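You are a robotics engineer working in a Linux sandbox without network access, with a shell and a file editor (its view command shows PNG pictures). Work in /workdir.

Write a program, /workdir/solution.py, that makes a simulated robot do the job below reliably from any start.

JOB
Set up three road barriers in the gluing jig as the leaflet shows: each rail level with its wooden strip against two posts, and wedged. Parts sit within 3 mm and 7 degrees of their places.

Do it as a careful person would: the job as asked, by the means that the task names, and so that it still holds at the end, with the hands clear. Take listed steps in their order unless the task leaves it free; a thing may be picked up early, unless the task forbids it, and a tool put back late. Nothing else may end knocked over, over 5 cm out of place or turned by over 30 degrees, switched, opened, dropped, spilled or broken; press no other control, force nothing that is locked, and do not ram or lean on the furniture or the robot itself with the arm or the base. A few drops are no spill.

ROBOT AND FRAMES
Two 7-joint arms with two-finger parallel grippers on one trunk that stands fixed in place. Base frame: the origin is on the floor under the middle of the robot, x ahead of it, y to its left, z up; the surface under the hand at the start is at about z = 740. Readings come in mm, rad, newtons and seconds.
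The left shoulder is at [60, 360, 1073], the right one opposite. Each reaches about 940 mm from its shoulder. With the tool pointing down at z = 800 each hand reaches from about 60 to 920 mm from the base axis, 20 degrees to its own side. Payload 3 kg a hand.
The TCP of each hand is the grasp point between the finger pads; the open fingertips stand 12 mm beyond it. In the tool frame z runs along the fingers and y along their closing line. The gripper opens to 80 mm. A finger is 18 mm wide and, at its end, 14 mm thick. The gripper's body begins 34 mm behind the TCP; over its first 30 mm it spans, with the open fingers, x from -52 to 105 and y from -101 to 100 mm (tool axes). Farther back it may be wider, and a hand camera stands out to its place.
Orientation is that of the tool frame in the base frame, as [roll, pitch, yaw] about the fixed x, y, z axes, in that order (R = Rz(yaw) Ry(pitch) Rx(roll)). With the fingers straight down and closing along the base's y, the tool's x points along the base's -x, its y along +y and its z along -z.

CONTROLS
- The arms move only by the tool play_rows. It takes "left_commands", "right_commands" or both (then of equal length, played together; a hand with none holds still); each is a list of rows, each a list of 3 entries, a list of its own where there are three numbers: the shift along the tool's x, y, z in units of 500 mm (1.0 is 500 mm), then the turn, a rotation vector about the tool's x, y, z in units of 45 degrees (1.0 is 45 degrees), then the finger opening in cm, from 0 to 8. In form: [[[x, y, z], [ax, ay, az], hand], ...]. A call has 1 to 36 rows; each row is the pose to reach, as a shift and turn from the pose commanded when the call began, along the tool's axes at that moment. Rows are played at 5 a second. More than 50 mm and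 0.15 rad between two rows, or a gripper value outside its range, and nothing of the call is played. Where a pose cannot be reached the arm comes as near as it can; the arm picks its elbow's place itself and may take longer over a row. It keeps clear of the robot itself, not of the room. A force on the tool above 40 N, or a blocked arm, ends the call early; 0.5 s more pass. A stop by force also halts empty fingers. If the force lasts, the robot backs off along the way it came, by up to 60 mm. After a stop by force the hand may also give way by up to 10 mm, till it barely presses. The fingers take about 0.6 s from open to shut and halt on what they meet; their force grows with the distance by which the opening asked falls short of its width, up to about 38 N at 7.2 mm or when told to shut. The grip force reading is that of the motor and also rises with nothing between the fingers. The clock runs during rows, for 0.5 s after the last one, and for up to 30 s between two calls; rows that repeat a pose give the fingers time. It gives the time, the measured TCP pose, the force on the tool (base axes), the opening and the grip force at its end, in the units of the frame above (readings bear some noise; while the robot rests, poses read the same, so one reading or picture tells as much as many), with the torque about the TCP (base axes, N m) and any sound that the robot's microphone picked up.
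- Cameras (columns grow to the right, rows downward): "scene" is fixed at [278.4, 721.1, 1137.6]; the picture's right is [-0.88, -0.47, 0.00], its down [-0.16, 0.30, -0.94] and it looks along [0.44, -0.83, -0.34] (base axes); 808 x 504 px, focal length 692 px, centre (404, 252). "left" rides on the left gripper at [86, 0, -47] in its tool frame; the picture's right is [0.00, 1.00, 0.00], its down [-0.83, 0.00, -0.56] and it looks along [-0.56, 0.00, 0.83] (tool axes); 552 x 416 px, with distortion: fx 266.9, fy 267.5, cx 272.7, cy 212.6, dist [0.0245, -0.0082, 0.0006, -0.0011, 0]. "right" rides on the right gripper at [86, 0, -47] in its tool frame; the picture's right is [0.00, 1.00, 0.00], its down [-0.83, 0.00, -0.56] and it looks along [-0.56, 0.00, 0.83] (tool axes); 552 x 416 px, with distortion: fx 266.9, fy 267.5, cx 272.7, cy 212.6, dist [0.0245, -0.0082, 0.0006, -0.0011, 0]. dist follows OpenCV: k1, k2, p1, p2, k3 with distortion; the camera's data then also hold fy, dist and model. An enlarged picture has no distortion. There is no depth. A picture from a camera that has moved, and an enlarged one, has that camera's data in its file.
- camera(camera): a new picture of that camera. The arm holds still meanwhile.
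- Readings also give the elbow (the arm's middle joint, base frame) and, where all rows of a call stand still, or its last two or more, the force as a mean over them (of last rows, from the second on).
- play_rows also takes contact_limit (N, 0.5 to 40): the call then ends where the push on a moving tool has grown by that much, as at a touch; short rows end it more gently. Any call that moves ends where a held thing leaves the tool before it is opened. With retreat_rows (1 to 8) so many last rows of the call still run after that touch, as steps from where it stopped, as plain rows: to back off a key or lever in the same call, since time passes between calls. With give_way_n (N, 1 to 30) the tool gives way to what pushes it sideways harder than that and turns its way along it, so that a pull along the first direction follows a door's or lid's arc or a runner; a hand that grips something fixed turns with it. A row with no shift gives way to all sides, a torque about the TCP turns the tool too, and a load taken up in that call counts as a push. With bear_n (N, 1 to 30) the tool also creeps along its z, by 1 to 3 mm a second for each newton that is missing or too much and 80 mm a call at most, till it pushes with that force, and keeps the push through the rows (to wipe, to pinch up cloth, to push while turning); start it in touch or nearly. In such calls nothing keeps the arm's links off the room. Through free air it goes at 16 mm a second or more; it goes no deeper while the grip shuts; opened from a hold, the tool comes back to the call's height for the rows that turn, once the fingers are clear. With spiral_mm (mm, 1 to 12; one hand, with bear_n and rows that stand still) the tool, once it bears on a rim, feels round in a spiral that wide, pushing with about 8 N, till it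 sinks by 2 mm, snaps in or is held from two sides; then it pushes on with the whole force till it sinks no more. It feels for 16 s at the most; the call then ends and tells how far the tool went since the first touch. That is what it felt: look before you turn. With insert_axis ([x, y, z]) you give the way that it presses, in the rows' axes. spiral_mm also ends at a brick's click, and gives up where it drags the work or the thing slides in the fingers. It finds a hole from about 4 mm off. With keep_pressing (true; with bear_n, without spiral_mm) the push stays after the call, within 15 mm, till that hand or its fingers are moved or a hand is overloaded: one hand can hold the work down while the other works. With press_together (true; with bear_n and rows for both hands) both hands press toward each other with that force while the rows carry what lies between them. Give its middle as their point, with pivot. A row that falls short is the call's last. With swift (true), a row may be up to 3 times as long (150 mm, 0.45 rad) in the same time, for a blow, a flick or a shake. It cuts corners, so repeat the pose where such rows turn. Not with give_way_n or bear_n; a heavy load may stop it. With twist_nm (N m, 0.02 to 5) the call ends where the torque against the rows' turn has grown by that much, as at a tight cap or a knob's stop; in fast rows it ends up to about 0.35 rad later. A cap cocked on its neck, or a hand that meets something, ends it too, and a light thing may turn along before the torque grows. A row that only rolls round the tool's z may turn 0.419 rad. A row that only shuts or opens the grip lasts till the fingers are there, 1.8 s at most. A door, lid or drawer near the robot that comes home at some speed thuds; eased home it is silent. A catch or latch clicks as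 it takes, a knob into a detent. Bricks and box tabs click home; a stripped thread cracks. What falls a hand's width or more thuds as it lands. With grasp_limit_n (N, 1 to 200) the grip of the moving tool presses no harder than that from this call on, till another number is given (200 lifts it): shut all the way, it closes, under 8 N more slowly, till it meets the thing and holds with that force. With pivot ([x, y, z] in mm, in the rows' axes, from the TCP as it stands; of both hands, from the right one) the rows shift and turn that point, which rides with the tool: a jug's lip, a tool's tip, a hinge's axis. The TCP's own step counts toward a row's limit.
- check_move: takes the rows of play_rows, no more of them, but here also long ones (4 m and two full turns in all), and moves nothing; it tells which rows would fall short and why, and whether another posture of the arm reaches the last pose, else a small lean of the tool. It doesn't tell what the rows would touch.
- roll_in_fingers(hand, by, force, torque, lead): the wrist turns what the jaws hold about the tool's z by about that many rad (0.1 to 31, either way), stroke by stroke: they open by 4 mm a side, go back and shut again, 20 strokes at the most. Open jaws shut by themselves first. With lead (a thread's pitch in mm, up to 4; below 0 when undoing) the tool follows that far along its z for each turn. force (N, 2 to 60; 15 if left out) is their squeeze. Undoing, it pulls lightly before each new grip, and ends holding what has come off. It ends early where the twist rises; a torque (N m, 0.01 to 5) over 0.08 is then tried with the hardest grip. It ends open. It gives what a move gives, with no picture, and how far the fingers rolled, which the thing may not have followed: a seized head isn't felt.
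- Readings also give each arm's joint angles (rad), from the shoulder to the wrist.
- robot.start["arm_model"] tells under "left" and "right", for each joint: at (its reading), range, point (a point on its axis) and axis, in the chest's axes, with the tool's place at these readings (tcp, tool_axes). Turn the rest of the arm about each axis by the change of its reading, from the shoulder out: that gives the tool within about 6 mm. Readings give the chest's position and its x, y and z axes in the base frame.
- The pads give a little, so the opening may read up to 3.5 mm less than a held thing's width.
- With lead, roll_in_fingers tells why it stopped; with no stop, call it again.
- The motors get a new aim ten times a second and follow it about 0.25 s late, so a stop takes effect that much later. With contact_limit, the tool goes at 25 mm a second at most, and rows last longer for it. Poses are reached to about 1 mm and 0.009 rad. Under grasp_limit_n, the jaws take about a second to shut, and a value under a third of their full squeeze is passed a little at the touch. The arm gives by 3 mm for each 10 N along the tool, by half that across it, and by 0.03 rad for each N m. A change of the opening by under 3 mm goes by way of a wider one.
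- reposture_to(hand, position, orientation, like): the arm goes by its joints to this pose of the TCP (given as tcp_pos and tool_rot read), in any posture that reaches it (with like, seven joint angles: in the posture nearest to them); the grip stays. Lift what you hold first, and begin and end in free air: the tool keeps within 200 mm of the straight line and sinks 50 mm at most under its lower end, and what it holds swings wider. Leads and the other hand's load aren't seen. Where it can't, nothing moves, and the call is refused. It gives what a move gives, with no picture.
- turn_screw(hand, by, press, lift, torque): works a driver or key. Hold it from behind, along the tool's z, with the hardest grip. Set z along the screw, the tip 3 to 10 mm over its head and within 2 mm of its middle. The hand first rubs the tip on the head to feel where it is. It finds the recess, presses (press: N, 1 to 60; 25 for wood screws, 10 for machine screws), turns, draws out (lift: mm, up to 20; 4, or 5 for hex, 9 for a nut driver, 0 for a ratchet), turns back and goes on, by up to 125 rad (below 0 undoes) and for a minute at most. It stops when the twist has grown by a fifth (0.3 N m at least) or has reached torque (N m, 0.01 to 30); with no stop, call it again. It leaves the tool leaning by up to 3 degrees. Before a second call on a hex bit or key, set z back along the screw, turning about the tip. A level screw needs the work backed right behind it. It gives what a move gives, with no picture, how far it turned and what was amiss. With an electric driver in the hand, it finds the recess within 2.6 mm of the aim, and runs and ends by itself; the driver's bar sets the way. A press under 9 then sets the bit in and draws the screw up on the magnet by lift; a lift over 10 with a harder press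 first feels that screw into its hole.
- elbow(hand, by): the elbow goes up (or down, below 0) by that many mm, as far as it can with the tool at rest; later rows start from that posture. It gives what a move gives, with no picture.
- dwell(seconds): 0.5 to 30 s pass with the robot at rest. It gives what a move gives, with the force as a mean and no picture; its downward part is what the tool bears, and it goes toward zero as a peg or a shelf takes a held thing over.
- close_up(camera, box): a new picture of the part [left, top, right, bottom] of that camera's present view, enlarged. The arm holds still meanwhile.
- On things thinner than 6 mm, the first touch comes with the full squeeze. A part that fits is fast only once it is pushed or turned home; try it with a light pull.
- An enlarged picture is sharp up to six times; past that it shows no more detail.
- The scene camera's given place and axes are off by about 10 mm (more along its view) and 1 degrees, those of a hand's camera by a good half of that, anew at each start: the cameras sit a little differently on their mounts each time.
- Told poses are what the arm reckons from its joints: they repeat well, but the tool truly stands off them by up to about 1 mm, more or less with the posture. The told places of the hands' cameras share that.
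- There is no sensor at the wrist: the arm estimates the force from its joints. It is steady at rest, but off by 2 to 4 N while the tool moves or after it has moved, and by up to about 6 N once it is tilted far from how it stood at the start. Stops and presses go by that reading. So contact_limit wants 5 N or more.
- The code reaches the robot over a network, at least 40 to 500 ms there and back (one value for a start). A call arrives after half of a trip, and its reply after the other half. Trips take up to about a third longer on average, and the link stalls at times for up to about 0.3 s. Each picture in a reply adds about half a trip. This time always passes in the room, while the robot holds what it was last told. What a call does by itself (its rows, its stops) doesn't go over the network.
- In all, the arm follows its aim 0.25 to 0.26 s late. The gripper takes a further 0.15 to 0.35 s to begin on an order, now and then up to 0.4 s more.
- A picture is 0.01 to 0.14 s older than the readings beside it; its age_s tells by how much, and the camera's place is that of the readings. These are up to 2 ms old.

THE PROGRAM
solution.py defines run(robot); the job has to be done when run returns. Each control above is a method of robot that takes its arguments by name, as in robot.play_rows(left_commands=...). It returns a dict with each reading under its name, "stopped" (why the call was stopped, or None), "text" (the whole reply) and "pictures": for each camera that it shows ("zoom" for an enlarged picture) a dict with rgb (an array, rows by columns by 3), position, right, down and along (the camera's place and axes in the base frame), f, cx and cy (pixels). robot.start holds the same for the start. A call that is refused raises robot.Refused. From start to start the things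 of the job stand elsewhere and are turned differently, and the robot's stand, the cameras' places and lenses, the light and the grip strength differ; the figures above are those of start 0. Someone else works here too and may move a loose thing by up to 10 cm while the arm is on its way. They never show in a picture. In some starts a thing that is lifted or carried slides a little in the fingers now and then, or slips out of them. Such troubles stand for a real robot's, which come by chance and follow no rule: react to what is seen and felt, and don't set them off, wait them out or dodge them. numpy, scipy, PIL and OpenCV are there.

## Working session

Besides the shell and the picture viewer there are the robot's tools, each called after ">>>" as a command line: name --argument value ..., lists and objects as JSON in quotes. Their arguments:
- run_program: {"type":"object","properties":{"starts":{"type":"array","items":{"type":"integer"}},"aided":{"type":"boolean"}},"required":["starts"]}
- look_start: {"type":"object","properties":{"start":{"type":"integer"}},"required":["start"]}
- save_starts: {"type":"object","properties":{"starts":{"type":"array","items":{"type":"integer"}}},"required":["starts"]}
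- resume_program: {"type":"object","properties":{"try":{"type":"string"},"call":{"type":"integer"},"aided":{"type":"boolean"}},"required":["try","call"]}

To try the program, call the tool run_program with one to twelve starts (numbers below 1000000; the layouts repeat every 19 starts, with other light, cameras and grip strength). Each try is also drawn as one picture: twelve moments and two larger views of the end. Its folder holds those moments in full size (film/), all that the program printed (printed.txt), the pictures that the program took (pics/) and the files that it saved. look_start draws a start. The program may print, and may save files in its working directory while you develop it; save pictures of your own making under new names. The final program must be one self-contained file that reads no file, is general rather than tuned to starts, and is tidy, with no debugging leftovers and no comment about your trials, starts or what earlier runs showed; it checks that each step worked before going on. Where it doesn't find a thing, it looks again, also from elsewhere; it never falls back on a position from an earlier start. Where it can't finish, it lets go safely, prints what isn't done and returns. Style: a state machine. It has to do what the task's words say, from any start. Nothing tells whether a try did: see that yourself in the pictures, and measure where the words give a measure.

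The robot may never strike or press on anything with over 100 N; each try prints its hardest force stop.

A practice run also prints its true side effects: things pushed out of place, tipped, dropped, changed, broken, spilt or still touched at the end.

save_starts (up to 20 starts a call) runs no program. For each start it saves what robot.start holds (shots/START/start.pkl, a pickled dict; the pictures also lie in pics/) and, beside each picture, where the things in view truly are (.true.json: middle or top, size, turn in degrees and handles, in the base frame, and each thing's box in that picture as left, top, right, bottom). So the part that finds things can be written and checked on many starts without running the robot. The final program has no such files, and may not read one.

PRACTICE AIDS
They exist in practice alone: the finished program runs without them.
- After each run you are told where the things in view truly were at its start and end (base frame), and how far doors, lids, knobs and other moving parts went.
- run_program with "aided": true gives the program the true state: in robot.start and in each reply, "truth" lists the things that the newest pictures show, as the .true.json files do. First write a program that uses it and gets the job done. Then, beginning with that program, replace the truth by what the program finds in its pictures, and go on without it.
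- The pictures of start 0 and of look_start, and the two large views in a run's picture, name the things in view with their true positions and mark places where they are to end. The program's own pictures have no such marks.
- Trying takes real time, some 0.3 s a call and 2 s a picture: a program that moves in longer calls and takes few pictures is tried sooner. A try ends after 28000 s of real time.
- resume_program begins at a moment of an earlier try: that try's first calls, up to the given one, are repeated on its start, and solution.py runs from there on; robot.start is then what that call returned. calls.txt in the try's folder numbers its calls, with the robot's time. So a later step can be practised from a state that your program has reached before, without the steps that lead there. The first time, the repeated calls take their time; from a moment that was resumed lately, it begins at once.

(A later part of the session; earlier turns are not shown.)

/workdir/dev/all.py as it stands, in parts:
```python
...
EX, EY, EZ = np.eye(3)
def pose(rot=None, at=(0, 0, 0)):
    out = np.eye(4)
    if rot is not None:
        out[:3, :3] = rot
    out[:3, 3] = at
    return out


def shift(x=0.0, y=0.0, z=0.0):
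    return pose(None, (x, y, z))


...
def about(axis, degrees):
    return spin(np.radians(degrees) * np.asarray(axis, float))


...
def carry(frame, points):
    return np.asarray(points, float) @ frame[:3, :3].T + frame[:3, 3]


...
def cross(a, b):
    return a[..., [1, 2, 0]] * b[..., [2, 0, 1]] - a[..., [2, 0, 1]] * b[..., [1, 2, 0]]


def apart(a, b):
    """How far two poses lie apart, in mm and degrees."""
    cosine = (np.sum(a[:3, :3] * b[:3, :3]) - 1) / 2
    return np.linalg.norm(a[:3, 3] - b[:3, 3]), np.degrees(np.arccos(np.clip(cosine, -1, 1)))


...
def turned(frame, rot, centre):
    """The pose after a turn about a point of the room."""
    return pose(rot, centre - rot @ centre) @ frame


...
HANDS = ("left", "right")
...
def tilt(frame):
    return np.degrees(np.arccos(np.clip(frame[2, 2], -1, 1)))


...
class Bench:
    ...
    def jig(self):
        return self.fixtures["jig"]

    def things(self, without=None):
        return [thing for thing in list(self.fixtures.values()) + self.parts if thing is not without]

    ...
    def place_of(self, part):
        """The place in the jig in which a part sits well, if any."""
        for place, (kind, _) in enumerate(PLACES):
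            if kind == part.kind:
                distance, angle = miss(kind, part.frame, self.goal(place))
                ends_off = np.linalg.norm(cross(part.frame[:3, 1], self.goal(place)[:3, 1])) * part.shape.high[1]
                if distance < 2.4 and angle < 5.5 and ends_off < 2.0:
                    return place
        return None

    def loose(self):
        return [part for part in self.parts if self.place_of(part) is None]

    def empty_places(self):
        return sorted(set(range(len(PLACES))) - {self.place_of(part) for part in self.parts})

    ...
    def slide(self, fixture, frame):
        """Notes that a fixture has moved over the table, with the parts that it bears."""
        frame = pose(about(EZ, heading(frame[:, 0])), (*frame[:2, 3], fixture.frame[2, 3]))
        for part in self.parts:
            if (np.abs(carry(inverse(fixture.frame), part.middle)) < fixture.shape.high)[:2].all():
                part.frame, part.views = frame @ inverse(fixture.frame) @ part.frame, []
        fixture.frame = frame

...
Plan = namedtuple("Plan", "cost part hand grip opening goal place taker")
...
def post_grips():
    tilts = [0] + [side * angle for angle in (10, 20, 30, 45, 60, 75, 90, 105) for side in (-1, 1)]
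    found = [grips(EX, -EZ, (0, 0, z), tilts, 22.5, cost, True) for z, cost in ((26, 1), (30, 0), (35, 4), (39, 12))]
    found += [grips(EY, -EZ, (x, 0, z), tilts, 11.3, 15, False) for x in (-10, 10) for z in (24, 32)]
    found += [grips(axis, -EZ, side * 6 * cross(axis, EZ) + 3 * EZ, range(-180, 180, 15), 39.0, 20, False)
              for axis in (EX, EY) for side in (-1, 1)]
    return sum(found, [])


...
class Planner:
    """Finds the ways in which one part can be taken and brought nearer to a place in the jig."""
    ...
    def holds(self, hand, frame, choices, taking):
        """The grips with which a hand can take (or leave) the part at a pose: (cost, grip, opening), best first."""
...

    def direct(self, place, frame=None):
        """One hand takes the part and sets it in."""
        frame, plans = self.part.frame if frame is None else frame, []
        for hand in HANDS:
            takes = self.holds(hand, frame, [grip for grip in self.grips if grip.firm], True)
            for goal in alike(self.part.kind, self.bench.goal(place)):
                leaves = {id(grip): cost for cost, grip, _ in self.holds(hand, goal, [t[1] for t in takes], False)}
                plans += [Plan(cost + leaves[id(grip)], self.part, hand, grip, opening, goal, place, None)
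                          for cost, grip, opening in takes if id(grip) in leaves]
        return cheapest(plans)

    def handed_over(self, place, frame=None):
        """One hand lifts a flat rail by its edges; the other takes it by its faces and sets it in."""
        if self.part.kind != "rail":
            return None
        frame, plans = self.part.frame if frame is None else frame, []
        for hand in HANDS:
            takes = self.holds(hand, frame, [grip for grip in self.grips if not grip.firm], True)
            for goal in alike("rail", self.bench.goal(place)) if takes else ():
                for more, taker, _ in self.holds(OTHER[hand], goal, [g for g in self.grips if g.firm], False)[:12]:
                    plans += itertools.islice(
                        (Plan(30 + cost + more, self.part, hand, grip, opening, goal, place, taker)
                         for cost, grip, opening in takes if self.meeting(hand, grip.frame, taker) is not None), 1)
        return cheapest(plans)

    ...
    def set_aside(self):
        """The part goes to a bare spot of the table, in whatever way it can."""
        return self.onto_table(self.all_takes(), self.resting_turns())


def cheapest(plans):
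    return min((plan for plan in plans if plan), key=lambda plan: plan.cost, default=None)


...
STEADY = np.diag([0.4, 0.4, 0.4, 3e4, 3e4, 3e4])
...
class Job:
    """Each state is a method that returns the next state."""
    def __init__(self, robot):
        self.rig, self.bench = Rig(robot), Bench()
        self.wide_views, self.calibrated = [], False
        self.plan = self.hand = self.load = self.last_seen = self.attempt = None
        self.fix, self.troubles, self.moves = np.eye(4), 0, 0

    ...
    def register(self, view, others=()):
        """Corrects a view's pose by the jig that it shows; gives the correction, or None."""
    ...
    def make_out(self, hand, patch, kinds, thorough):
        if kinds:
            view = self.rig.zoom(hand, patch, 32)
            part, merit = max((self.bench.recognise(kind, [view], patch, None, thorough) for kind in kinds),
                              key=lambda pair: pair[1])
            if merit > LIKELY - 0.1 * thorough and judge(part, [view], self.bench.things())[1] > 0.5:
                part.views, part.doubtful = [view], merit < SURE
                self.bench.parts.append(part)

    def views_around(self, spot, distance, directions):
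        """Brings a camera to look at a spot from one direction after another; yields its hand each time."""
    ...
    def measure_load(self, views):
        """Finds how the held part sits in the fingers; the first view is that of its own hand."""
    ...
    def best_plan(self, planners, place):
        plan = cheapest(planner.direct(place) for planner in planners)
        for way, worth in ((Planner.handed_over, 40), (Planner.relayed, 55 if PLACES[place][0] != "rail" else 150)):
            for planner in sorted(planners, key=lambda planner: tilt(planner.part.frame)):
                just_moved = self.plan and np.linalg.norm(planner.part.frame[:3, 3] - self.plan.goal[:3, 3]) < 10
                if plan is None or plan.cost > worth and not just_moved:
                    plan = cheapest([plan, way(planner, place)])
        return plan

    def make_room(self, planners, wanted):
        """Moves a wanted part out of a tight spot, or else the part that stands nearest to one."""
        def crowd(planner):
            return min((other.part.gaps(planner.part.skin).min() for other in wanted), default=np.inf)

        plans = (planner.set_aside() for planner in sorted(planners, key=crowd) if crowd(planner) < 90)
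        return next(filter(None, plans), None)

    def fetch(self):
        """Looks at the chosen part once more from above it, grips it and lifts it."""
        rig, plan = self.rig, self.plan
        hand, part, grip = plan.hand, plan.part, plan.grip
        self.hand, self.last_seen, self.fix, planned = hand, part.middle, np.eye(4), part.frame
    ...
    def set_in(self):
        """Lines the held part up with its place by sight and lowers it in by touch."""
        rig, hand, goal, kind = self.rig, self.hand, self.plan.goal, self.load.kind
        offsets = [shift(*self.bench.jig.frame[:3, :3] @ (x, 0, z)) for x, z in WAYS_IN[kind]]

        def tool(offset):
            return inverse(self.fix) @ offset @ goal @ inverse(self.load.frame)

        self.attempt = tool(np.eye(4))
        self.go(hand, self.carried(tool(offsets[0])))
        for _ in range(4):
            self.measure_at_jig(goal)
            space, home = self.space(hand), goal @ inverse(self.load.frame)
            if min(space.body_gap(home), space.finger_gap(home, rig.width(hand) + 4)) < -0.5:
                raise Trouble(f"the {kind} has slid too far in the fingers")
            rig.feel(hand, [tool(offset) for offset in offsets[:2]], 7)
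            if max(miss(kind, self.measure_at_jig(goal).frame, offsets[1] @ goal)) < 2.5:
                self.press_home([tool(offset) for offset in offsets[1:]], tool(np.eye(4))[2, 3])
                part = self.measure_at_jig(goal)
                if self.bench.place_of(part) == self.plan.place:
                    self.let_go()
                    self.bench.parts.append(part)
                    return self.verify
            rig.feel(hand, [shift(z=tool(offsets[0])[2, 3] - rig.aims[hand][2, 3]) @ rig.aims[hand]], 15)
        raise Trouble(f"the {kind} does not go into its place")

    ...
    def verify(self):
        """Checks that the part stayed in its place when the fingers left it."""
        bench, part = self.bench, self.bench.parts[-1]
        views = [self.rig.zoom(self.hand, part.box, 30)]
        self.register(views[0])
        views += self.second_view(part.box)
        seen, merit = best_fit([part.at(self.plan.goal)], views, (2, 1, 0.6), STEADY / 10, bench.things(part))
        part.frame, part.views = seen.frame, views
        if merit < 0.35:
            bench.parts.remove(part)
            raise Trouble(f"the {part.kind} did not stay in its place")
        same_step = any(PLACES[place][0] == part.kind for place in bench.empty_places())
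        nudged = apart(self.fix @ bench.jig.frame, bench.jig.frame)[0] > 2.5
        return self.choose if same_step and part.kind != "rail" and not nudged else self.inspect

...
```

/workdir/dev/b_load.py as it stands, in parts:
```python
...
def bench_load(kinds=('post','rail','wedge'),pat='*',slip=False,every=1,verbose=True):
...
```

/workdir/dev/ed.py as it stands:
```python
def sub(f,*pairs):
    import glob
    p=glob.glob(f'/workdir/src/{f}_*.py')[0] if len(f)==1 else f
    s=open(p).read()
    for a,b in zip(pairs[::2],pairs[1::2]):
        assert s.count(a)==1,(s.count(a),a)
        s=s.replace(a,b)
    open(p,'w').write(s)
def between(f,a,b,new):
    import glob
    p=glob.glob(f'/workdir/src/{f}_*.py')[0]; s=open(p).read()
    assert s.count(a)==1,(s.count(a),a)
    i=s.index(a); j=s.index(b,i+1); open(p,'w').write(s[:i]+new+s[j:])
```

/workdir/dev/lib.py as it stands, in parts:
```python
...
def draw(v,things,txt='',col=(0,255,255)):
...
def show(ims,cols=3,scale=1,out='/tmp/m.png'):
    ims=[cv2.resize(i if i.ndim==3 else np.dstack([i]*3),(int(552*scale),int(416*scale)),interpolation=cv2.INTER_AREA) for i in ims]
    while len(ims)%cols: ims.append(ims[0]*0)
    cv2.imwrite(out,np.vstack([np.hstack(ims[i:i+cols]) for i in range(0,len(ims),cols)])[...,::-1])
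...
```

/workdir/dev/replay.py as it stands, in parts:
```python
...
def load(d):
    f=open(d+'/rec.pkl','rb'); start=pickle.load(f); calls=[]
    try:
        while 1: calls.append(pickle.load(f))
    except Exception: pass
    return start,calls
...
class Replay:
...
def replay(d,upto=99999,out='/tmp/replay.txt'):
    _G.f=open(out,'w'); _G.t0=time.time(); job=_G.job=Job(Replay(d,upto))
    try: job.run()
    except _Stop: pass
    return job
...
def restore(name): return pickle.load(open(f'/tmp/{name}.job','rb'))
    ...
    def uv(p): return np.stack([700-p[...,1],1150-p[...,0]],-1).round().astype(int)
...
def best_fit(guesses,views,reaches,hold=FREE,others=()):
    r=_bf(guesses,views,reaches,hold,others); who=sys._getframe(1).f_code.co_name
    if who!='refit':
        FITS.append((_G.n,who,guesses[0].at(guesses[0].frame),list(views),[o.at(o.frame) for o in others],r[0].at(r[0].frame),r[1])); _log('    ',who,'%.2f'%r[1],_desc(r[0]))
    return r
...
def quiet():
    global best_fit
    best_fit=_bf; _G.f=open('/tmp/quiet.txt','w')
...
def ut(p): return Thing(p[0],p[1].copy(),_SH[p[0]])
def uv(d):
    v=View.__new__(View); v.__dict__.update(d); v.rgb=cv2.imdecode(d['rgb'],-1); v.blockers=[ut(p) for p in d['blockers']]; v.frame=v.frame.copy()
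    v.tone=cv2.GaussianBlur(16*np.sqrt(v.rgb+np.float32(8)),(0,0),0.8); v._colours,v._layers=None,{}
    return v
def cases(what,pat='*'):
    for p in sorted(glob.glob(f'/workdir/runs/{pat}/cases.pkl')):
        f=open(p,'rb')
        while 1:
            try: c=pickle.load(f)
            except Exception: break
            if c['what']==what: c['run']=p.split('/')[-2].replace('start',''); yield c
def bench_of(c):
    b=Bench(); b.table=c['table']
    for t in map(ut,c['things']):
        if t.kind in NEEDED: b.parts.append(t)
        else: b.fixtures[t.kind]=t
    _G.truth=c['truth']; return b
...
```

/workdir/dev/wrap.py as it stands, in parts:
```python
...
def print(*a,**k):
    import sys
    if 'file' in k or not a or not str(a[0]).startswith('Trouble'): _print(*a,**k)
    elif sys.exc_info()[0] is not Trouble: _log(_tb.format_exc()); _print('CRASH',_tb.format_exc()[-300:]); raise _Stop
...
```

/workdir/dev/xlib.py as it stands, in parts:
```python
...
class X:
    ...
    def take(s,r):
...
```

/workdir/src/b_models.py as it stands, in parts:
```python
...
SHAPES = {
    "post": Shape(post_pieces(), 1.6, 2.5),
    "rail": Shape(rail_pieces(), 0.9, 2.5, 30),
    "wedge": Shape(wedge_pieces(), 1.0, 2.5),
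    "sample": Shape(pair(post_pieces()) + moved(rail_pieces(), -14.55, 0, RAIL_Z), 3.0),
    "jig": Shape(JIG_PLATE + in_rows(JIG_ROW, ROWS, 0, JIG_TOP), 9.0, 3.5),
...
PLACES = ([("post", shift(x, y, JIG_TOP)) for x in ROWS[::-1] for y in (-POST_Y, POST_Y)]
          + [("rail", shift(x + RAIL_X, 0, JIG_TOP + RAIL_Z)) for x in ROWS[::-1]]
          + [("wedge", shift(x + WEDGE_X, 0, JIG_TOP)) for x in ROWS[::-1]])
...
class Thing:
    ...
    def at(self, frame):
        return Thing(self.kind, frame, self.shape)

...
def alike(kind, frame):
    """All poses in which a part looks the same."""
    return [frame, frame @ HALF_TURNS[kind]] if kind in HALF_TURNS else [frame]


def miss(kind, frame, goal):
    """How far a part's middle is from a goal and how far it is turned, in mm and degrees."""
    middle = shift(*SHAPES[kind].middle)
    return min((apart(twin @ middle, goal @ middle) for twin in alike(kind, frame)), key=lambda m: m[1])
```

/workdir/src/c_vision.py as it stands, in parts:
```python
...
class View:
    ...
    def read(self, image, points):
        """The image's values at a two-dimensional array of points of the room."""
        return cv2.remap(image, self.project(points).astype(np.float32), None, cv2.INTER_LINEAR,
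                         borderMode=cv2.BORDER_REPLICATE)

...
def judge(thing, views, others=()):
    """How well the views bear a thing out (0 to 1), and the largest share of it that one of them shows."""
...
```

```bash
cd /workdir; cat dev/build.sh dev/wrap.py dev/replay.py dev/b_load.py dev/ed.py; cat dev/states.sh dev/brief.sh; ls runs dev
```

```text
#!/bin/bash
# dev/build.sh            -> clean solution.py ;  dev/build.sh dev [STOP_AT] -> with logging harness
cd /workdir
if [ "$1" = dev ]; then (cat src/*.py; echo; echo "STOP_AT='$2'"; cat dev/wrap.py) > solution.py; else cat src/*.py > solution.py; fi
python3 -m py_compile solution.py && rm -rf __pycache__


# ======== development harness
import pickle as _pk, time as _tm, traceback as _tb, zlib as _zl
np.set_printoptions(suppress=True, precision=2, linewidth=220)
_KINDS={'large barrier post':'post','large barrier rail':'rail','red wedge':'wedge','finished sample barrier':'sample','gluing jig':'jig','post board':'post board','rail board':'rail board','barrier leaflet':'leaflet'}
class _Stop(BaseException): pass
class _G: f=None; n=0; t0=0; truth=[]; job=None; t=0
def _log(*a): print('%3d %4.0f'%(_G.n,_tm.time()-_G.t0),*a,file=_G.f,flush=True)
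def _desc(t):
    if t is None: return 'None'
    s='%s %s tilt %.1f yaw %.1f'%(t.kind,t.middle.round(1),tilt(t.frame),heading(t.frame[:,1])-90)
    c=[(np.linalg.norm(np.array(u['centre'])-t.middle),i) for i,u in enumerate(_G.truth) if _KINDS.get(u['name'])==t.kind]
    if c:
        u=_G.truth[min(c)[1]]; s+=' | true d %.1f tilt %s yaw %s'%(min(c)[0],u['tilt'],u['yaw']+90)
    return s
class _Rec:
    def __init__(s,r):
        s.r=r; s.start=r.start; s.Refused=r.Refused; s.f=open('rec.pkl','wb'); _pk.dump(dict(r.start),s.f); _G.truth=r.start.get('truth',[])
    def __getattr__(s,name):
        def call(**k):
            out=getattr(s.r,name)(**k); _G.n+=1; _G.truth=out.get('truth',_G.truth)
            o=dict(out); o['pictures']={c:dict(p,rgb=cv2.imencode('.png',p['rgb'])[1]) for c,p in out.get('pictures',{}).items()}
            _pk.dump((name,k,o),s.f); s.f.flush()
            if out.get('stopped') and 'as was asked' not in out['stopped']: _log('STOP',out['stopped'][:110])
            for l in out.get('text','').split('\n'):
                if 'sound' in l or 'short' in l or 'reach' in l: _log('SAID',l[:160])
            return out
        return call
def _hook(cls,name,fmt,before=False):
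    f=getattr(cls,name)
    def g(self,*a,**k):
        if before: _log(fmt(self,*a))
        r=f(self,*a,**k)
        if not before:
            m=fmt(self,r,*a)
            if m: _log('  ',m)
        return r
    g.__name__=name; setattr(cls,name,g)
def _state(n):
    def fmt(self):
        if n==STOP_AT: raise _Stop
        p=self.plan
        return n.upper()+(' %s %s cost %.0f grip %s w%.0f open %.0f lean %.0f place %s goal %s%s'%(p.hand,_desc(p.part),p.cost,p.grip.frame[:3,3].round(0),p.grip.width,p.opening,180-tilt(p.part.frame@p.grip.frame),p.place,p.goal[:3,3].round(0),' HANDOVER' if p.taker else '') if n=='fetch' else '')
    return fmt
for _n in 'calibrate find_fixtures survey search choose fetch hand_over set_down set_in verify inspect recover take_stock put_away unload finish'.split(): _hook(Job,_n,_state(_n),True)
_bf=best_fit
def best_fit(guesses,views,*a,**k):
    r=_bf(guesses,views,*a,**k)
    import sys
    who=sys._getframe(1).f_code.co_name
    if who not in('refit',) and not(who=='look_over_jig' and r[1]<.1) and not(who=='sight_jig' and r[1]>.6): _log('    ',who,'%.2f'%r[1],_desc(r[0]),'moved %.1f %.1f'%miss(r[0].kind,r[0].frame,guesses[0].frame))
    return r
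_hook(Bench,'recognise',lambda s,r,kind,v,p,*a:'recognise %s at %s: %.2f %s'%(kind,p.mean(0).round(),r[1],_desc(r[0])))
_hook(Job,'recheck',lambda s,r,h,p:'recheck %s %.2f %s'%(r,judge(p,p.views[-1:],s.bench.things(p))[0],_desc(p)))
_hook(Rig,'feel',lambda s,r,h,g,l:'feel %s %s short %s F %s w %.1f'%(h,r and s.readings['stopped'][:60],(s.reading(h)-g[-1])[:3,3].round(1),s.force(h),s.width(h)))
_hook(Rig,'shut',lambda s,r,h:'shut %s -> %.1f F %s grip %s'%(h,s.width(h),s.force(h),s.readings[h+'_grasp_force']))
_hook(Rig,'untwist',lambda s,r,h:'untwist %s q %s off %.1f %.1f'%(h,np.round(s.readings[h+'_joint angles'],1),*apart(s.aims[h],PARKS[h])))
_hook(Job,'settle_doubts',lambda s:'   doubts '+'; '.join(_desc(p) for p in s.bench.parts if p.doubtful),True)
_ti=Trouble.__init__
def _tinit(s,m): _log('TROUBLE',m); _ti(s,m)
Trouble.__init__=_tinit
MOST_TROUBLES=10
_print=print
def print(*a,**k):
    import sys
    if 'file' in k or not a or not str(a[0]).startswith('Trouble'): _print(*a,**k)
    elif sys.exc_info()[0] is not Trouble: _log(_tb.format_exc()); _print('CRASH',_tb.format_exc()[-300:]); raise _Stop
def run(robot):
    _G.f=open('log.txt','w'); _G.t0=_tm.time(); job=_G.job=Job(_Rec(robot))
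    try: job.run()
    except _Stop: pass
    except Exception: _log(_tb.format_exc()); print('CRASH',_tb.format_exc()[-300:])
    for t in job.bench.things(): _log('END',_desc(t),job.bench.place_of(t))
    for h,m in job.rig.mounts.items(): _log('mount',h,m[:3,3],np.degrees(rotvec(m[:3,:3])))
    print('real s',round(_tm.time()-_G.t0),'troubles',job.troubles)
# ---- cases for offline benchmarks
_CASES=[None]
def _pt(t): return (t.kind,t.frame.copy())
def _pv(v): return dict(hand=v.hand,cast=v.cast,blockers=[_pt(t) for t in v.blockers],rgb=cv2.imencode('.png',v.rgb)[1],f=v.f,centre=v.centre,size=v.size,told=v.told,frame=v.frame.copy(),tool=v.tool.copy())
def _case(what,job,**k):
    if _CASES[0] is None: _CASES[0]=open('cases.pkl','wb')
    if _CASES[0]: _pk.dump(dict(k,what=what,n=_G.n,truth=_G.truth,table=job.bench.table,things=[_pt(t) for t in job.bench.things()]),_CASES[0]); _CASES[0].flush()
def _tap(name,fn):
    f=getattr(Job,name)
    def g(self,*a,**k):
        fn(self,*a); return f(self,*a,**k)
    g.__name__=name; setattr(Job,name,g)
_tap('measure_load',lambda s,views:_case('load',s,views=[_pv(v) for v in views],load=_pt(s.load)))
_z=Rig.zoom
def _zoom(self,hand,points,*a):
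    import sys
    v=_z(self,hand,points,*a); fr=sys._getframe(1); who=fr.f_code.co_name; L=fr.f_locals
    if who=='recheck': _case(who,_G.job,views=[_pv(v)],index=_G.job.bench.things().index(L['part']),old=[_pv(u) for u in L['part'].views[-2:]])
    if who=='make_out': _case(who,_G.job,views=[_pv(v)],patch=points,kinds=L['kinds'])
    if who=='look_over_jig': _case(who,_G.job,views=[_pv(v)])
    return v
Rig.zoom=_zoom
def _clock(s):
    if _tm.time()-_G.t0>1700: _print('DEV TIME LIMIT'); raise _Stop
_tap('choose',_clock); _tap('recover',_clock)
"""replay a recorded run: exec this, then job=replay('runs/xxx', upto=N); hooks log to /tmp/replay.txt"""
exec(open('/workdir/dev/lib.py').read())
STOP_AT=''
exec(compile(open('/workdir/dev/wrap.py').read(),'/workdir/dev/wrap.py','exec'))
def load(d):
    f=open(d+'/rec.pkl','rb'); start=pickle.load(f); calls=[]
    try:
        while 1: calls.append(pickle.load(f))
    except Exception: pass
    return start,calls
def decode(o): return dict(o,pictures={c:dict(p,rgb=cv2.imdecode(p['rgb'],-1)) for c,p in o['pictures'].items()})
class Replay:
    class Refused(Exception): pass
    def __init__(s,d,upto): s.start,s.calls=load(d); s.upto=min(upto,len(s.calls)); _G.n=0; _G.truth=s.start.get('truth',[])
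    def __getattr__(s,name):
        def call(**k):
            if _G.n>=s.upto: raise _Stop
            n,k0,o=s.calls[_G.n]
            if n!=name: print('diverged at',_G.n,n,name); raise _Stop
            _G.n+=1; _G.truth=o.get('truth',_G.truth)
            return decode(o)
        return call
def replay(d,upto=99999,out='/tmp/replay.txt'):
    _G.f=open(out,'w'); _G.t0=time.time(); job=_G.job=Job(Replay(d,upto))
    try: job.run()
    except _Stop: pass
    return job
import copy
def save(job,name):
    r=job.rig.robot; job.rig.robot=None; pickle.dump(job,open(f'/tmp/{name}.job','wb')); job.rig.robot=r
def restore(name): return pickle.load(open(f'/tmp/{name}.job','rb'))
def crop(v,im,P,half=70):
    c=v.project(np.array(P,float)).round().astype(int); h2=half*3//4
    c=np.clip(c,(half,h2),v.size-(half,h2)); return cv2.resize(im[c[1]-h2:c[1]+h2,c[0]-half:c[0]+half],(552,416),interpolation=cv2.INTER_CUBIC)
def plan_map(job,things=(),size=1.0):
    """top view: cloth heights and things"""
    b=job.bench; W,H=1400,900; im=np.full((H,W,3),255,np.uint8)
    def uv(p): return np.stack([700-p[...,1],1150-p[...,0]],-1).round().astype(int)
    c=b.cloth[np.argsort(b.cloth[:,2])]
    for p in c:
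        col=cv2.applyColorMap(np.uint8([[(p[2]-b.table)/170*255]]),cv2.COLORMAP_JET)[0,0][::-1].tolist(); u=uv(p)
        cv2.rectangle(im,tuple(u-4),tuple(u+3),col,-1)
    for t in b.things()+list(things):
        u=uv(carry(t.frame,t.shape.points if len(t.shape.points)>150 else t.shape.skin)); u=u[(u>=0).all(1)&(u<(W,H)).all(1)]; im[u[:,1],u[:,0]]=0
    return im
FITS=[]
_bf2=best_fit
def best_fit(guesses,views,reaches,hold=FREE,others=()):
    r=_bf(guesses,views,reaches,hold,others); who=sys._getframe(1).f_code.co_name
    if who!='refit':
        FITS.append((_G.n,who,guesses[0].at(guesses[0].frame),list(views),[o.at(o.frame) for o in others],r[0].at(r[0].frame),r[1])); _log('    ',who,'%.2f'%r[1],_desc(r[0]))
    return r
def keep_fits(name,ns):
    F=[f for f in FITS if f[0] in ns]
    for f in F:
        for v in f[3]: v._layers={}
    pickle.dump(F,open(f'/tmp/{name}.fits','wb'))
def get_fits(name):
    F=pickle.load(open(f'/tmp/{name}.fits','rb'))
    for f in F:
        for t in [f[2],f[5]]+f[4]: t.shape=SHAPES[t.kind]
        for v in f[3]: v._colours=None
    return F
def quiet():
    global best_fit
    best_fit=_bf; _G.f=open('/tmp/quiet.txt','w')
_CASES[0]=False
_SH=dict(SHAPES,finger=FINGER,gripper=GRIPPER)
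def ut(p): return Thing(p[0],p[1].copy(),_SH[p[0]])
def uv(d):
    v=View.__new__(View); v.__dict__.update(d); v.rgb=cv2.imdecode(d['rgb'],-1); v.blockers=[ut(p) for p in d['blockers']]; v.frame=v.frame.copy()
    v.tone=cv2.GaussianBlur(16*np.sqrt(v.rgb+np.float32(8)),(0,0),0.8); v._colours,v._layers=None,{}
    return v
def cases(what,pat='*'):
    for p in sorted(glob.glob(f'/workdir/runs/{pat}/cases.pkl')):
        f=open(p,'rb')
        while 1:
            try: c=pickle.load(f)
            except Exception: break
            if c['what']==what: c['run']=p.split('/')[-2].replace('start',''); yield c
def bench_of(c):
    b=Bench(); b.table=c['table']
    for t in map(ut,c['things']):
        if t.kind in NEEDED: b.parts.append(t)
        else: b.fixtures[t.kind]=t
    _G.truth=c['truth']; return b
def true_of(c,t):
    L=[u for u in c['truth'] if _KINDS.get(u['name'])==t.kind]
    return min(L,key=lambda u:np.linalg.norm(u['centre']-t.middle)) if L else dict(centre=[0,0,0],tilt=0,yaw=0)
exec(open('/workdir/dev/replay.py').read()); quiet()
import collections
def offset(c,b):
    J=[u for u in c['truth'] if u['name']=='gluing jig']
    return np.r_[b.jig.frame[:2,3]-J[0]['centre'][:2],b.table-740] if J else np.zeros(3)
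def bench_load(kinds=('post','rail','wedge'),pat='*',slip=False,every=1,verbose=True):
    R=collections.defaultdict(list); rng=np.random.default_rng(1); t0=time.time()
    for i,c in enumerate(cases('load',pat)):
        r=rng.uniform(-1,1,3)
        if c['load'][0] not in kinds or i%every or not c['truth']: continue
        job=Job.__new__(Job); job.bench=b=bench_of(c); job.load=ut(c['load']); V=[uv(v) for v in c['views']]
        if len(V)==2 and job.register(V[1],[job.load.at(V[0].tool@job.load.frame)]) is None: print('unregistered',c['run'],c['n'])
        if slip: job.load.frame=pose(about(EY,14*r[0]),(8*r[1],0,8*r[2]))@job.load.frame
        try: s=job.measure_load(V)
        except Trouble: print('TROUBLE',c['run'],c['n']); continue
        u=true_of(c,s); C=carry(s.frame,s.shape.corners); e=(C.min(0)+C.max(0))/2-offset(c,b)-u['centre']; t=tilt(s.frame)
        dt=min(abs(t-u['tilt']),abs(180-t-u['tilt'])); m=judge(s,V,b.things())[0]
        R[s.kind,len(V)].append((*e,np.linalg.norm(e),dt,m))
        if verbose and(np.linalg.norm(e)>2.5 or dt>3): print('  ',c['run'],c['n'],s.kind,len(V),e.round(1),round(dt,1),round(m,2))
    for k,v in sorted(R.items()):
        v=np.array(v); print(k,len(v),'bias',np.median(v[:,:3],0),'d med %.2f p90 %.2f'%tuple(np.percentile(v[:,3],[50,90])),'bad',int(((v[:,3]>2.5)|(v[:,4]>3)).sum()),'tilt p90 %.1f'%np.percentile(v[:,4],90),'merit min %.2f med %.2f'%(v[:,5].min(),np.median(v[:,5])))
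    print('s',round(time.time()-t0))
def marks(v,t,reach,others=(),half=90):
    """enlarged crop with model points (cyan) and found edges (yellow)"""
    e=Edges(t,v,1.2/v.scale(t.middle)); e.keep(v.open_to(e.points,others)); off,st=e.search(reach)
    c=np.clip(v.project(t.middle).round().astype(int),(half,half*3//4),v.size-(half,half*3//4)); k=276/half
    im=crop(v,v.rgb,t.middle,half)
    for p,q,s,w in zip(v.project(e.points),v.project(e.points+off[:,None]*e.across),st,e.weights):
        a,b=(tuple(((x-c+(half,half*3//4)+.5)*k).round().astype(int).tolist()) for x in (p,q))
        if w>.1:
            cv2.circle(im,a,1,(0,255,255),-1)
            if s>3: cv2.line(im,a,b,(255,255,0))
    return im
def err(c,b,s):
    u=true_of(c,s); C=carry(s.frame,s.shape.corners); e=(C.min(0)+C.max(0))/2-(0,0,b.table-740)-u['centre']; t=tilt(s.frame)
    return e,min(abs(t-u['tilt']),abs(180-t-u['tilt']))
def bench_recheck(kinds=('post','rail','wedge'),pat='*',verbose=True):
    """each part's state is carried from one case to the next"""
    R=collections.defaultdict(list); t0=time.time(); state={}
    for c in cases('recheck',pat):
        b=bench_of(c); p=b.things()[c['index']]
        if p.kind not in kinds or not c['truth']: continue
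        v=uv(c['views'][0]); p.views=[uv(d) for d in c['old']]
        key=c['old'] and c['old'][-1]['rgb'].tobytes()[-200:]
        if key and key in state: p.frame,p.views,p.doubtful=state.pop(key)
        elif key: p.frame=b.refit(p,p.views,(2,1,.6),b.things(p))[0].frame
        ok=b.update(p,v); state[c['views'][0]['rgb'].tobytes()[-200:]]=p.frame,p.views,p.doubtful
        m,sh=judge(p,[v],b.things(p)); e,dt=err(c,b,p); d=np.linalg.norm(e)
        if sh<.3 or d>30 and ok and m>.7: continue
        if ok: R[p.kind,bool(np.linalg.norm(v.eye-p.middle)<200)].append((*e,d,dt,m))
        if verbose and(not ok or d>3 or dt>3.5 or p.doubtful or m<.55): print('  ',c['run'],c['n'],p.kind,ok,'doubt' if p.doubtful else '',len(p.views),e.round(1),'tilt',round(tilt(p.frame)),round(dt,1),round(m,2))
    for k,v in sorted(R.items()):
        v=np.array(v); print(k,len(v),'bias',np.median(v[:,:3],0),'d med %.2f p90 %.2f'%tuple(np.percentile(v[:,3],[50,90])),'bad',int(((v[:,3]>3)|(v[:,4]>3.5)).sum()),'merit min %.2f med %.2f'%(v[:,5].min(),np.median(v[:,5])))
    print('s',round(time.time()-t0))
def sub(f,*pairs):
    import glob
    p=glob.glob(f'/workdir/src/{f}_*.py')[0] if len(f)==1 else f
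    s=open(p).read()
    for a,b in zip(pairs[::2],pairs[1::2]):
        assert s.count(a)==1,(s.count(a),a)
        s=s.replace(a,b)
    open(p,'w').write(s)
def between(f,a,b,new):
    import glob
    p=glob.glob(f'/workdir/src/{f}_*.py')[0]; s=open(p).read()
    assert s.count(a)==1,(s.count(a),a)
    i=s.index(a); j=s.index(b,i+1); open(p,'w').write(s[:i]+new+s[j:])
#!/bin/bash
for d in "$@"; do echo "== $d"; grep -E '^ *[0-9]+ +[0-9]+ (FETCH|TROUBLE|SURVEY|SEARCH|INSPECT|UNLOAD|PUT|STOP|SAID|Traceback)' $d/log.txt | sed -E 's/ +/ /g; s/\[ /[/g; s/ \]/]/g; s/\.[0-9]?([] ])/\1/g; s/ tilt [0-9]+ yaw [-0-9]+ cost/ cost/; s/ goal \[[^]]*\]//; s/\| true //; s/^ ?([0-9]+) [0-9]+ /\1 /; s/FETCH //; s/ tilt 0 yaw -?[0-9]+//; s/ grip .* open/ open/; s/ lean 0//' | cut -c1-150; done
#!/bin/bash
# brief.sh runs/xxx [from] [to] : log without the chatter
awk -v a=${2:-0} -v b=${3:-99999} '$1+0>=a && $1+0<=b || $1!~/^[0-9]+$/' $1/log.txt | grep -v -E 'register 0\.[6-9]|sight_j|END|mount|CHOOSE|VERIFY|SET_IN' | sed -E 's/stopped in row ([0-9]+) \([a-z ]+\): the force on the tool changed */TOUCH\1 /; s/ +/ /g; s/\[ /[/g; s/ \]/]/g' | cut -c1-200
dev:
all.py
b_load.py
ba.py
brief.sh
build.sh
calls.py
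ed.py
fitjig.py
fitparts.py
harvest.py
lib.py
mont.py
pics.py
replay.py
shape2.py
shapefit.py
src_v1
src_v2
states.sh
wrap.py
xlib.py

runs:
001_start0
003_start0
004_start4
005_start4
006_start0
006_start1
006_start2
006_start3
006_start4
006_start5
006_start6
006_start7
006_start8
007_start1
008_start1
009_start8
010_start8
011_start8
012_start8
013_start0
013_start1
013_start2
013_start3
014_start3
015_start0
015_start1
015_start3
015_start4
```

```bash
cd /workdir; cat > /tmp/e1.py <<'EOF'
exec(open('/workdir/dev/ed.py').read())
sub('b','''    return min((apart(twin @ middle, goal @ middle) for twin in alike(kind, frame)), key=lambda m: m[1])
''','''    return min((apart(twin @ middle, goal @ middle) for twin in alike(kind, frame)), key=lambda m: m[1])


def sits_at(part, goal):
    distance, angle = miss(part.kind, part.frame, goal)
    ends_off = np.linalg.norm(cross(part.frame[:3, 1], goal[:3, 1])) * part.shape.high[1]
    return distance < 2.4 and angle < 5.5 and ends_off < 2.0
''')
between('f','''        for place, (kind, _) in enumerate(PLACES):
            if kind == part.kind:''','''    def loose''','''        return next((place for place, (kind, _) in enumerate(PLACES)
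                     if kind == part.kind and sits_at(part, self.goal(place))), None)

''')
between('g','    def direct(self','    def handed_over','''    def direct(self, place, frame=None):
        """One hand takes the part and sets it in; at the end of the arm's reach a post goes in near edge first."""
        frame, plans = self.part.frame if frame is None else frame, []
        seat, firm = self.bench.goal(place), [grip for grip in self.grips if grip.firm]
        for hand in HANDS:
            takes, found = self.holds(hand, frame, firm, True), []
            for lean in (0, 4, 7, 10) if self.part.kind == "post" else (0,):
                leant = turned(seat, about(seat[:3, 1], -lean), carry(seat, self.part.shape.low * EX))
                for goal in alike(self.part.kind, leant):
                    found += self.transfers(hand, takes, goal, place, 3 * lean)
                if found:
                    break
            plans += found
        return cheapest(plans)

''')
sub('g','''    def direct(self''','''    def transfers(self, hand, takes, goal, place, extra):
        """A plan for each way of taking the part with which the hand can also leave it at a goal."""
        leaves = {id(grip): cost for cost, grip, _ in self.holds(hand, goal, [take[1] for take in takes], False)}
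        return [Plan(extra + cost + leaves[id(grip)], self.part, hand, grip, opening, goal, place, None)
                for cost, grip, opening in takes if id(grip) in leaves]

    def direct(self''','''                    leaves = {id(grip): cost
                              for cost, grip, _ in self.holds(hand, goal, [t[1] for t in options], False)}
                    plans += [Plan(35 + cost + leaves[id(grip)], self.part, hand, grip, opening, goal, None, None)
                              for cost, grip, opening in options if id(grip) in leaves]
''','''                    plans += self.transfers(hand, options, goal, None, 35)
''','(10, 20, 30, 45, 60, 75, 90, 105)','(10, 20, 30, 38, 47, 60, 75, 90, 105)')
sub('h','''if self.bench.place_of(part) == self.plan.place:''','if sits_at(part, goal):',
'best_fit([part.at(self.plan.goal)], views, (2, 1, 0.6), STEADY / 10, bench.things(part))',
'''best_fit([part.at(bench.goal(self.plan.place)), part], views, (2, 1, 0.6), STEADY / 10,
                               bench.things(part))''',
'''                just_moved = self.plan and np.linalg.norm(planner.part.frame[:3, 3] - self.plan.goal[:3, 3]) < 10
                if plan is None or plan.cost > worth and not just_moved:
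''','''                if plan is None or plan.cost > worth and not self.was_set_down(planner.part):
''',
'''        plans = (planner.set_aside() for planner in sorted(planners, key=crowd) if crowd(planner) < 90)
        return next(filter(None, plans), None)
''','''        plans = (planner.set_aside() for planner in sorted(planners, key=crowd)
                 if crowd(planner) < 90 and not self.was_set_down(planner.part))
        return next(filter(None, plans), None)

    def was_set_down(self, part):
        return any(kind == part.kind and np.linalg.norm(part.middle - middle) < 8 for kind, middle in self.set_downs)
''',
'''        self.bench.parts.append(part)
        return self.choose if self.recheck''','''        self.bench.parts.append(part)
        self.set_downs.append((part.kind, part.middle))
        return self.choose if self.recheck''',
'self.wide_views, self.calibrated = [], False','self.wide_views, self.set_downs, self.calibrated = [], [], False')
EOF
python3 /tmp/e1.py; cat dev/lib.py | head -20; export OMP_NUM_THREADS=1; cat > /tmp/t1.py <<'EOF'
exec(open('/workdir/dev/replay.py').read()); quiet()
job=restore('015_start1'); b=job.bench
for t in b.things(): t.shape=SHAPES[t.kind]
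print(b.jig.frame[:3,3], b.empty_places())
job.set_downs=[]
J=b.jig.frame.copy()
for dx,dy in ((0,0),(10,0),(20,0),(30,0),(10,70)):
  b.slide(b.jig,shift(dx,dy)@J)
  for place in (1,6,9):
    t0=time.time(); kind=PLACES[place][0]
    P=[Planner(job.rig,b,p) for p in b.loose() if p.kind==kind]
    p=job.best_plan(P,place)
    print(dx,dy,place,b.goal(place)[:3,3].round(),p and (round(p.cost),p.hand,p.place,round(tilt(p.goal)),round(180-tilt(p.goal@p.grip.frame))),round(time.time()-t0,1))
EOF
python3 /tmp/t1.py
```

```text
import sys,glob,pickle,time,os
exec(compile(''.join(open(f).read() for f in sorted(glob.glob(os.environ.get('SRC','/workdir/src')+'/*.py'))),'/workdir/dev/all.py','exec'))
open('/workdir/dev/all.py','w').write(''.join(open(f).read() for f in sorted(glob.glob(os.environ.get('SRC','/workdir/src')+'/*.py'))))
np.set_printoptions(suppress=True,precision=2,linewidth=200)
_dense={}
def draw(v,things,txt='',col=(0,255,255)):
    im=v.rgb.copy()
    for t in things:
        if id(t.shape) not in _dense: _dense[id(t.shape)]=Shape([(s.corners,s.material) for s in t.shape.solids],.3 if t.shape.radius<120 else 1.5,30)
        sh=_dense[id(t.shape)]
        p=sh.points[~sh.hides(sh.points,carry(inverse(t.frame),v.eye))]
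        uv=v.project(carry(t.frame,p)); uv=uv[v.covers(uv,1)].round().astype(int)
        im[uv[:,1],uv[:,0]]=col
    cv2.putText(im,txt,(3,14),0,.5,(255,255,0))
    return im
def show(ims,cols=3,scale=1,out='/tmp/m.png'):
    ims=[cv2.resize(i if i.ndim==3 else np.dstack([i]*3),(int(552*scale),int(416*scale)),interpolation=cv2.INTER_AREA) for i in ims]
    while len(ims)%cols: ims.append(ims[0]*0)
    cv2.imwrite(out,np.vstack([np.hstack(ims[i:i+cols]) for i in range(0,len(ims),cols)])[...,::-1])
KINDS={'large barrier post':'post','large barrier rail':'rail','red wedge':'wedge','finished sample barrier':'sample','gluing jig':'jig','post board':'post board','rail board':'rail board','barrier leaflet':'leaflet'}
[740.5 -70.1 740.6] [1, 2, 3, 4, 5, 6, 7, 8, 9, 10, 11]
0 0 1 [817.  -0. 758.] (26, 'left', 1, 4, 30) 2.0
0 0 6 [802. -70. 785.] (7, 'right', 6, 0, 0) 1.6
0 0 9 [798. -70. 758.] (4, 'right', 9, 0, 0) 0.3
10 0 1 [827.  -0. 758.] (36, 'left', 1, 7, 31) 2.2
10 0 6 [812. -70. 785.] (19, 'right', 6, 0, 0) 1.5
10 0 9 [808. -70. 758.] (6, 'right', 9, 0, 10) 0.3
20 0 1 [837.  -0. 758.] (45, 'left', 1, 10, 31) 2.7
20 0 6 [822. -70. 785.] None 20.6
20 0 9 [818. -70. 758.] (6, 'right', 9, 0, 10) 0.2
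30 0 1 [847.  -0. 758.] None 37.3
30 0 6 [832. -70. 785.] None 17.2
30 0 9 [828. -70. 758.] (6, 'right', 9, 0, 10) 0.2
10 70 1 [827.  70. 758.] (15, 'left', 1, 0, 30) 1.3
10 70 6 [812.  -0. 785.] (24, 'right', 6, 0, 20) 1.4
10 70 9 [808.  -0. 758.] (8, 'left', 9, 0, 20) 0.3
```

```bash
cd /workdir; export OMP_NUM_THREADS=1; cat > /tmp/t2.py <<'EOF'
exec(open('/workdir/dev/b_load.py').read())
bench_load(sys.argv[1].split(','),slip=True,every=int(sys.argv[2]))
EOF
python3 /tmp/t2.py post 1 > /tmp/o1.txt & python3 /tmp/t2.py wedge,rail 1 > /tmp/o2.txt; wait; cat /tmp/o1.txt /tmp/o2.txt
```

```text
   015_0 144 post 1 [-0.5  0.9 -0.5] 3.4 0.75
   015_0 172 post 2 [0.  0.4 1.1] 7.4 0.63
   015_0 197 post 2 [ 0.4  7.  -1.9] 31.3 0.51
   015_0 220 post 2 [-0.1  0.  -0.8] 10.3 0.56
   015_3 110 post 2 [0.1 1.3 1.2] 8.4 0.65
   015_3 135 post 2 [0.2 0.2 1.2] 4.7 0.61
   015_3 214 post 2 [ 0.3 -1.2 -0.4] 8.4 0.6
   015_3 239 post 2 [ 0.3  2.5 -0.6] 9.8 0.61
   015_4 180 post 2 [-0.  -1.3  1. ] 6.4 0.63
   015_4 228 post 2 [0.3 1.  1.7] 3.0 0.66
('post', 1) 4 bias [-0.25  0.4  -0.32] d med 0.94 p90 1.17 bad 1 tilt p90 2.8 merit min 0.75 med 0.80
('post', 2) 59 bias [ 0.07 -0.08  0.32] d med 0.77 p90 1.62 bad 9 tilt p90 6.6 merit min 0.51 med 0.80
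s 45
   015_0 300 rail 1 [ 1.6 -1.7 -1.8] 0.2 0.72
unregistered 015_0 304
   015_0 324 rail 2 [ 0.4 -5.9  0.2] 0.8 0.78
   015_0 348 rail 1 [-2.2 -0.7 -1.4] 0.1 0.94
   015_0 353 rail 2 [-1.6 -3.5 -0.9] 0.9 0.75
   015_0 402 wedge 2 [-1.8  0.1  7.6] 4.3 0.6
   015_0 435 wedge 2 [16.6  0.4 -5.8] 61.8 0.6
   015_0 461 wedge 2 [ 7.6  0.5 15. ] 13.2 0.61
   015_0 465 wedge 1 [ 6.3  4.2 -2.8] 8.8 0.71
   015_0 467 wedge 1 [-2.1 -1.1  1.2] 3.0 0.74
   015_0 505 wedge 2 [  2.6  -0.6 -13.1] 3.7 0.64
   015_0 523 wedge 1 [ 0.2  2.  -0.9] 4.3 0.89
   015_0 542 wedge 1 [-3.8 -1.8  3.7] 2.5 0.72
   015_0 544 wedge 1 [0.6 0.2 1.1] 3.3 0.86
   015_0 562 wedge 1 [ 0.9  3.5 -1.2] 2.4 0.84
   015_0 564 wedge 1 [ 1.2  2.9 -1.6] 2.3 0.84
   015_0 588 wedge 1 [-0.8 -0.2 -3.2] 4.9 0.81
   015_0 590 wedge 1 [-2.2  1.   5. ] 0.1 0.69
   015_0 617 wedge 2 [ 0.5 -0.1 -3.4] 14.0 0.74
   015_3 293 rail 2 [0.4 4.1 0.4] 0.3 0.71
   015_3 328 rail 2 [ 0.6  3.  -0.2] 0.0 0.81
   015_3 364 rail 1 [-5.   6.   3.7] 0.3 0.73
   015_3 418 wedge 2 [13.4 -0.8 -0.8] 64.0 0.57
   015_3 450 wedge 2 [ 1.7 -0.5 -3.2] 15.7 0.64
   015_3 524 wedge 1 [-1.3  1.  -0.2] 5.5 0.87
   015_3 526 wedge 1 [-1.9 -2.  -0.5] 13.1 0.83
   015_3 549 wedge 2 [ 7.1 -0.8 19. ] 22.3 0.68
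   015_4 270 rail 2 [-0.1  0.9  6. ] 2.2 0.66
   015_4 298 rail 2 [-0.2  0.4 -6.3] 0.2 0.69
   015_4 301 rail 2 [-0.2  0.2  3. ] 0.6 0.7
   015_4 311 rail 2 [-0.1  2.6  0.7] 0.4 0.82
   015_4 324 rail 2 [-0.9  2.3  2.2] 2.2 0.74
   015_4 327 rail 2 [-0.2  2.3  3.2] 0.2 0.72
   015_4 340 rail 2 [-0.7  2.1  4.1] 0.1 0.69
   015_4 347 rail 2 [-0.4  1.8  4.4] 2.0 0.68
   015_4 351 rail 1 [-0.3  0.6 -1.6] 3.4 0.82
   015_4 353 rail 1 [-0.  -0.8 -2.3] 3.2 0.9
   015_4 417 rail 1 [-4.1  2.   4.5] 0.3 0.79
   015_4 462 rail 1 [ 3.5 -1.5 -4.7] 0.1 0.79
   015_4 482 rail 2 [ -0.8   1.8 -42.6] 26.4 0.61
   015_4 519 wedge 2 [12.7  0.3  7.8] 81.8 0.48
   015_4 542 wedge 2 [ 9.   0.1 16. ] 19.9 0.65
   015_4 568 wedge 2 [ 8.2 -0.2 19.1] 23.4 0.62
('rail', 1) 7 bias [-0.35 -0.73 -1.59] d med 2.95 p90 7.28 bad 7 tilt p90 3.3 merit min 0.72 med 0.79
('rail', 2) 47 bias [-0.09  0.37  0.39] d med 1.16 p90 4.66 bad 13 tilt p90 1.8 merit min 0.61 med 0.82
('wedge', 1) 14 bias [-0.53  0.59 -0.35] d med 2.73 p90 5.60 bad 11 tilt p90 7.8 merit min 0.69 med 0.84
('wedge', 2) 38 bias [ 0.52 -0.08  0.24] d med 1.13 p90 17.05 bad 11 tilt p90 22.6 merit min 0.48 med 0.86
s 87
```

```bash
cd /workdir; export OMP_NUM_THREADS=1; rm -f /tmp/m.png; cat > /tmp/t3.py <<'EOF'
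exec(open('/workdir/dev/b_load.py').read())
want={('015_4',542),('015_0',435),('015_0',197),('015_4',298)}
rng=np.random.default_rng(1); ims=[]
for i,c in enumerate(cases('load')):
    r=rng.uniform(-1,1,3)
    if (c['run'],c['n']) not in want: continue
    job=Job.__new__(Job); job.bench=b=bench_of(c); job.load=ut(c['load']); V=[uv(v) for v in c['views']]
    job.register(V[1],[job.load.at(V[0].tool@job.load.frame)])
    good=job.measure_load(V); job.load=ut(c['load'])
    job.load.frame=pose(about(EY,14*r[0]),(8*r[1],0,8*r[2]))@job.load.frame
    e=job.load.at(V[0].tool@job.load.frame)
    s=job.measure_load(V)
    print(c['run'],c['n'],r*(14,8,8),'exp off',miss(e.kind,e.frame,good.frame),'good',[np.round(judge(good,[v],b.things()),2) for v in V],'bad',[np.round(judge(s,[v],b.things()),2) for v in V])
    for v in V:
        im=draw(v,[good]); v.rgb=im; ims.append(draw(v,[s],col=(255,255,0)))
show(ims,cols=4,scale=.85)
EOF
python3 /tmp/t3.py
```

```text
015_0 197 [-12.25   2.26   5.64] exp off (np.float64(5.941444161755901), np.float64(11.772456782519452)) good [array([0.66, 0.65]), array([0.64, 0.65])] bad [array([0.69, 0.8 ]), array([0.27, 0.6 ])]
015_0 435 [2.42 5.43 3.62] exp off (np.float64(9.094430614453703), np.float64(2.4478038043984403)) good [array([0.82, 0.41]), array([0.63, 0.29])] bad [array([0.65, 0.88]), array([0.54, 0.59])]
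015_4 298 [-2.77 -2.38  7.59] exp off (np.float64(13.562535935256447), np.float64(1.442976019817545)) good [array([0.84, 0.54]), array([0.93, 0.75])] bad [array([0.77, 0.51]), array([0.64, 0.8 ])]
015_4 542 [12.03  5.98 -5.83] exp off (np.float64(13.290247166328657), np.float64(12.19753597092836)) good [array([0.92, 0.39]), array([0.89, 0.25])] bad [array([0.7 , 0.67]), array([0.55, 0.32])]
```

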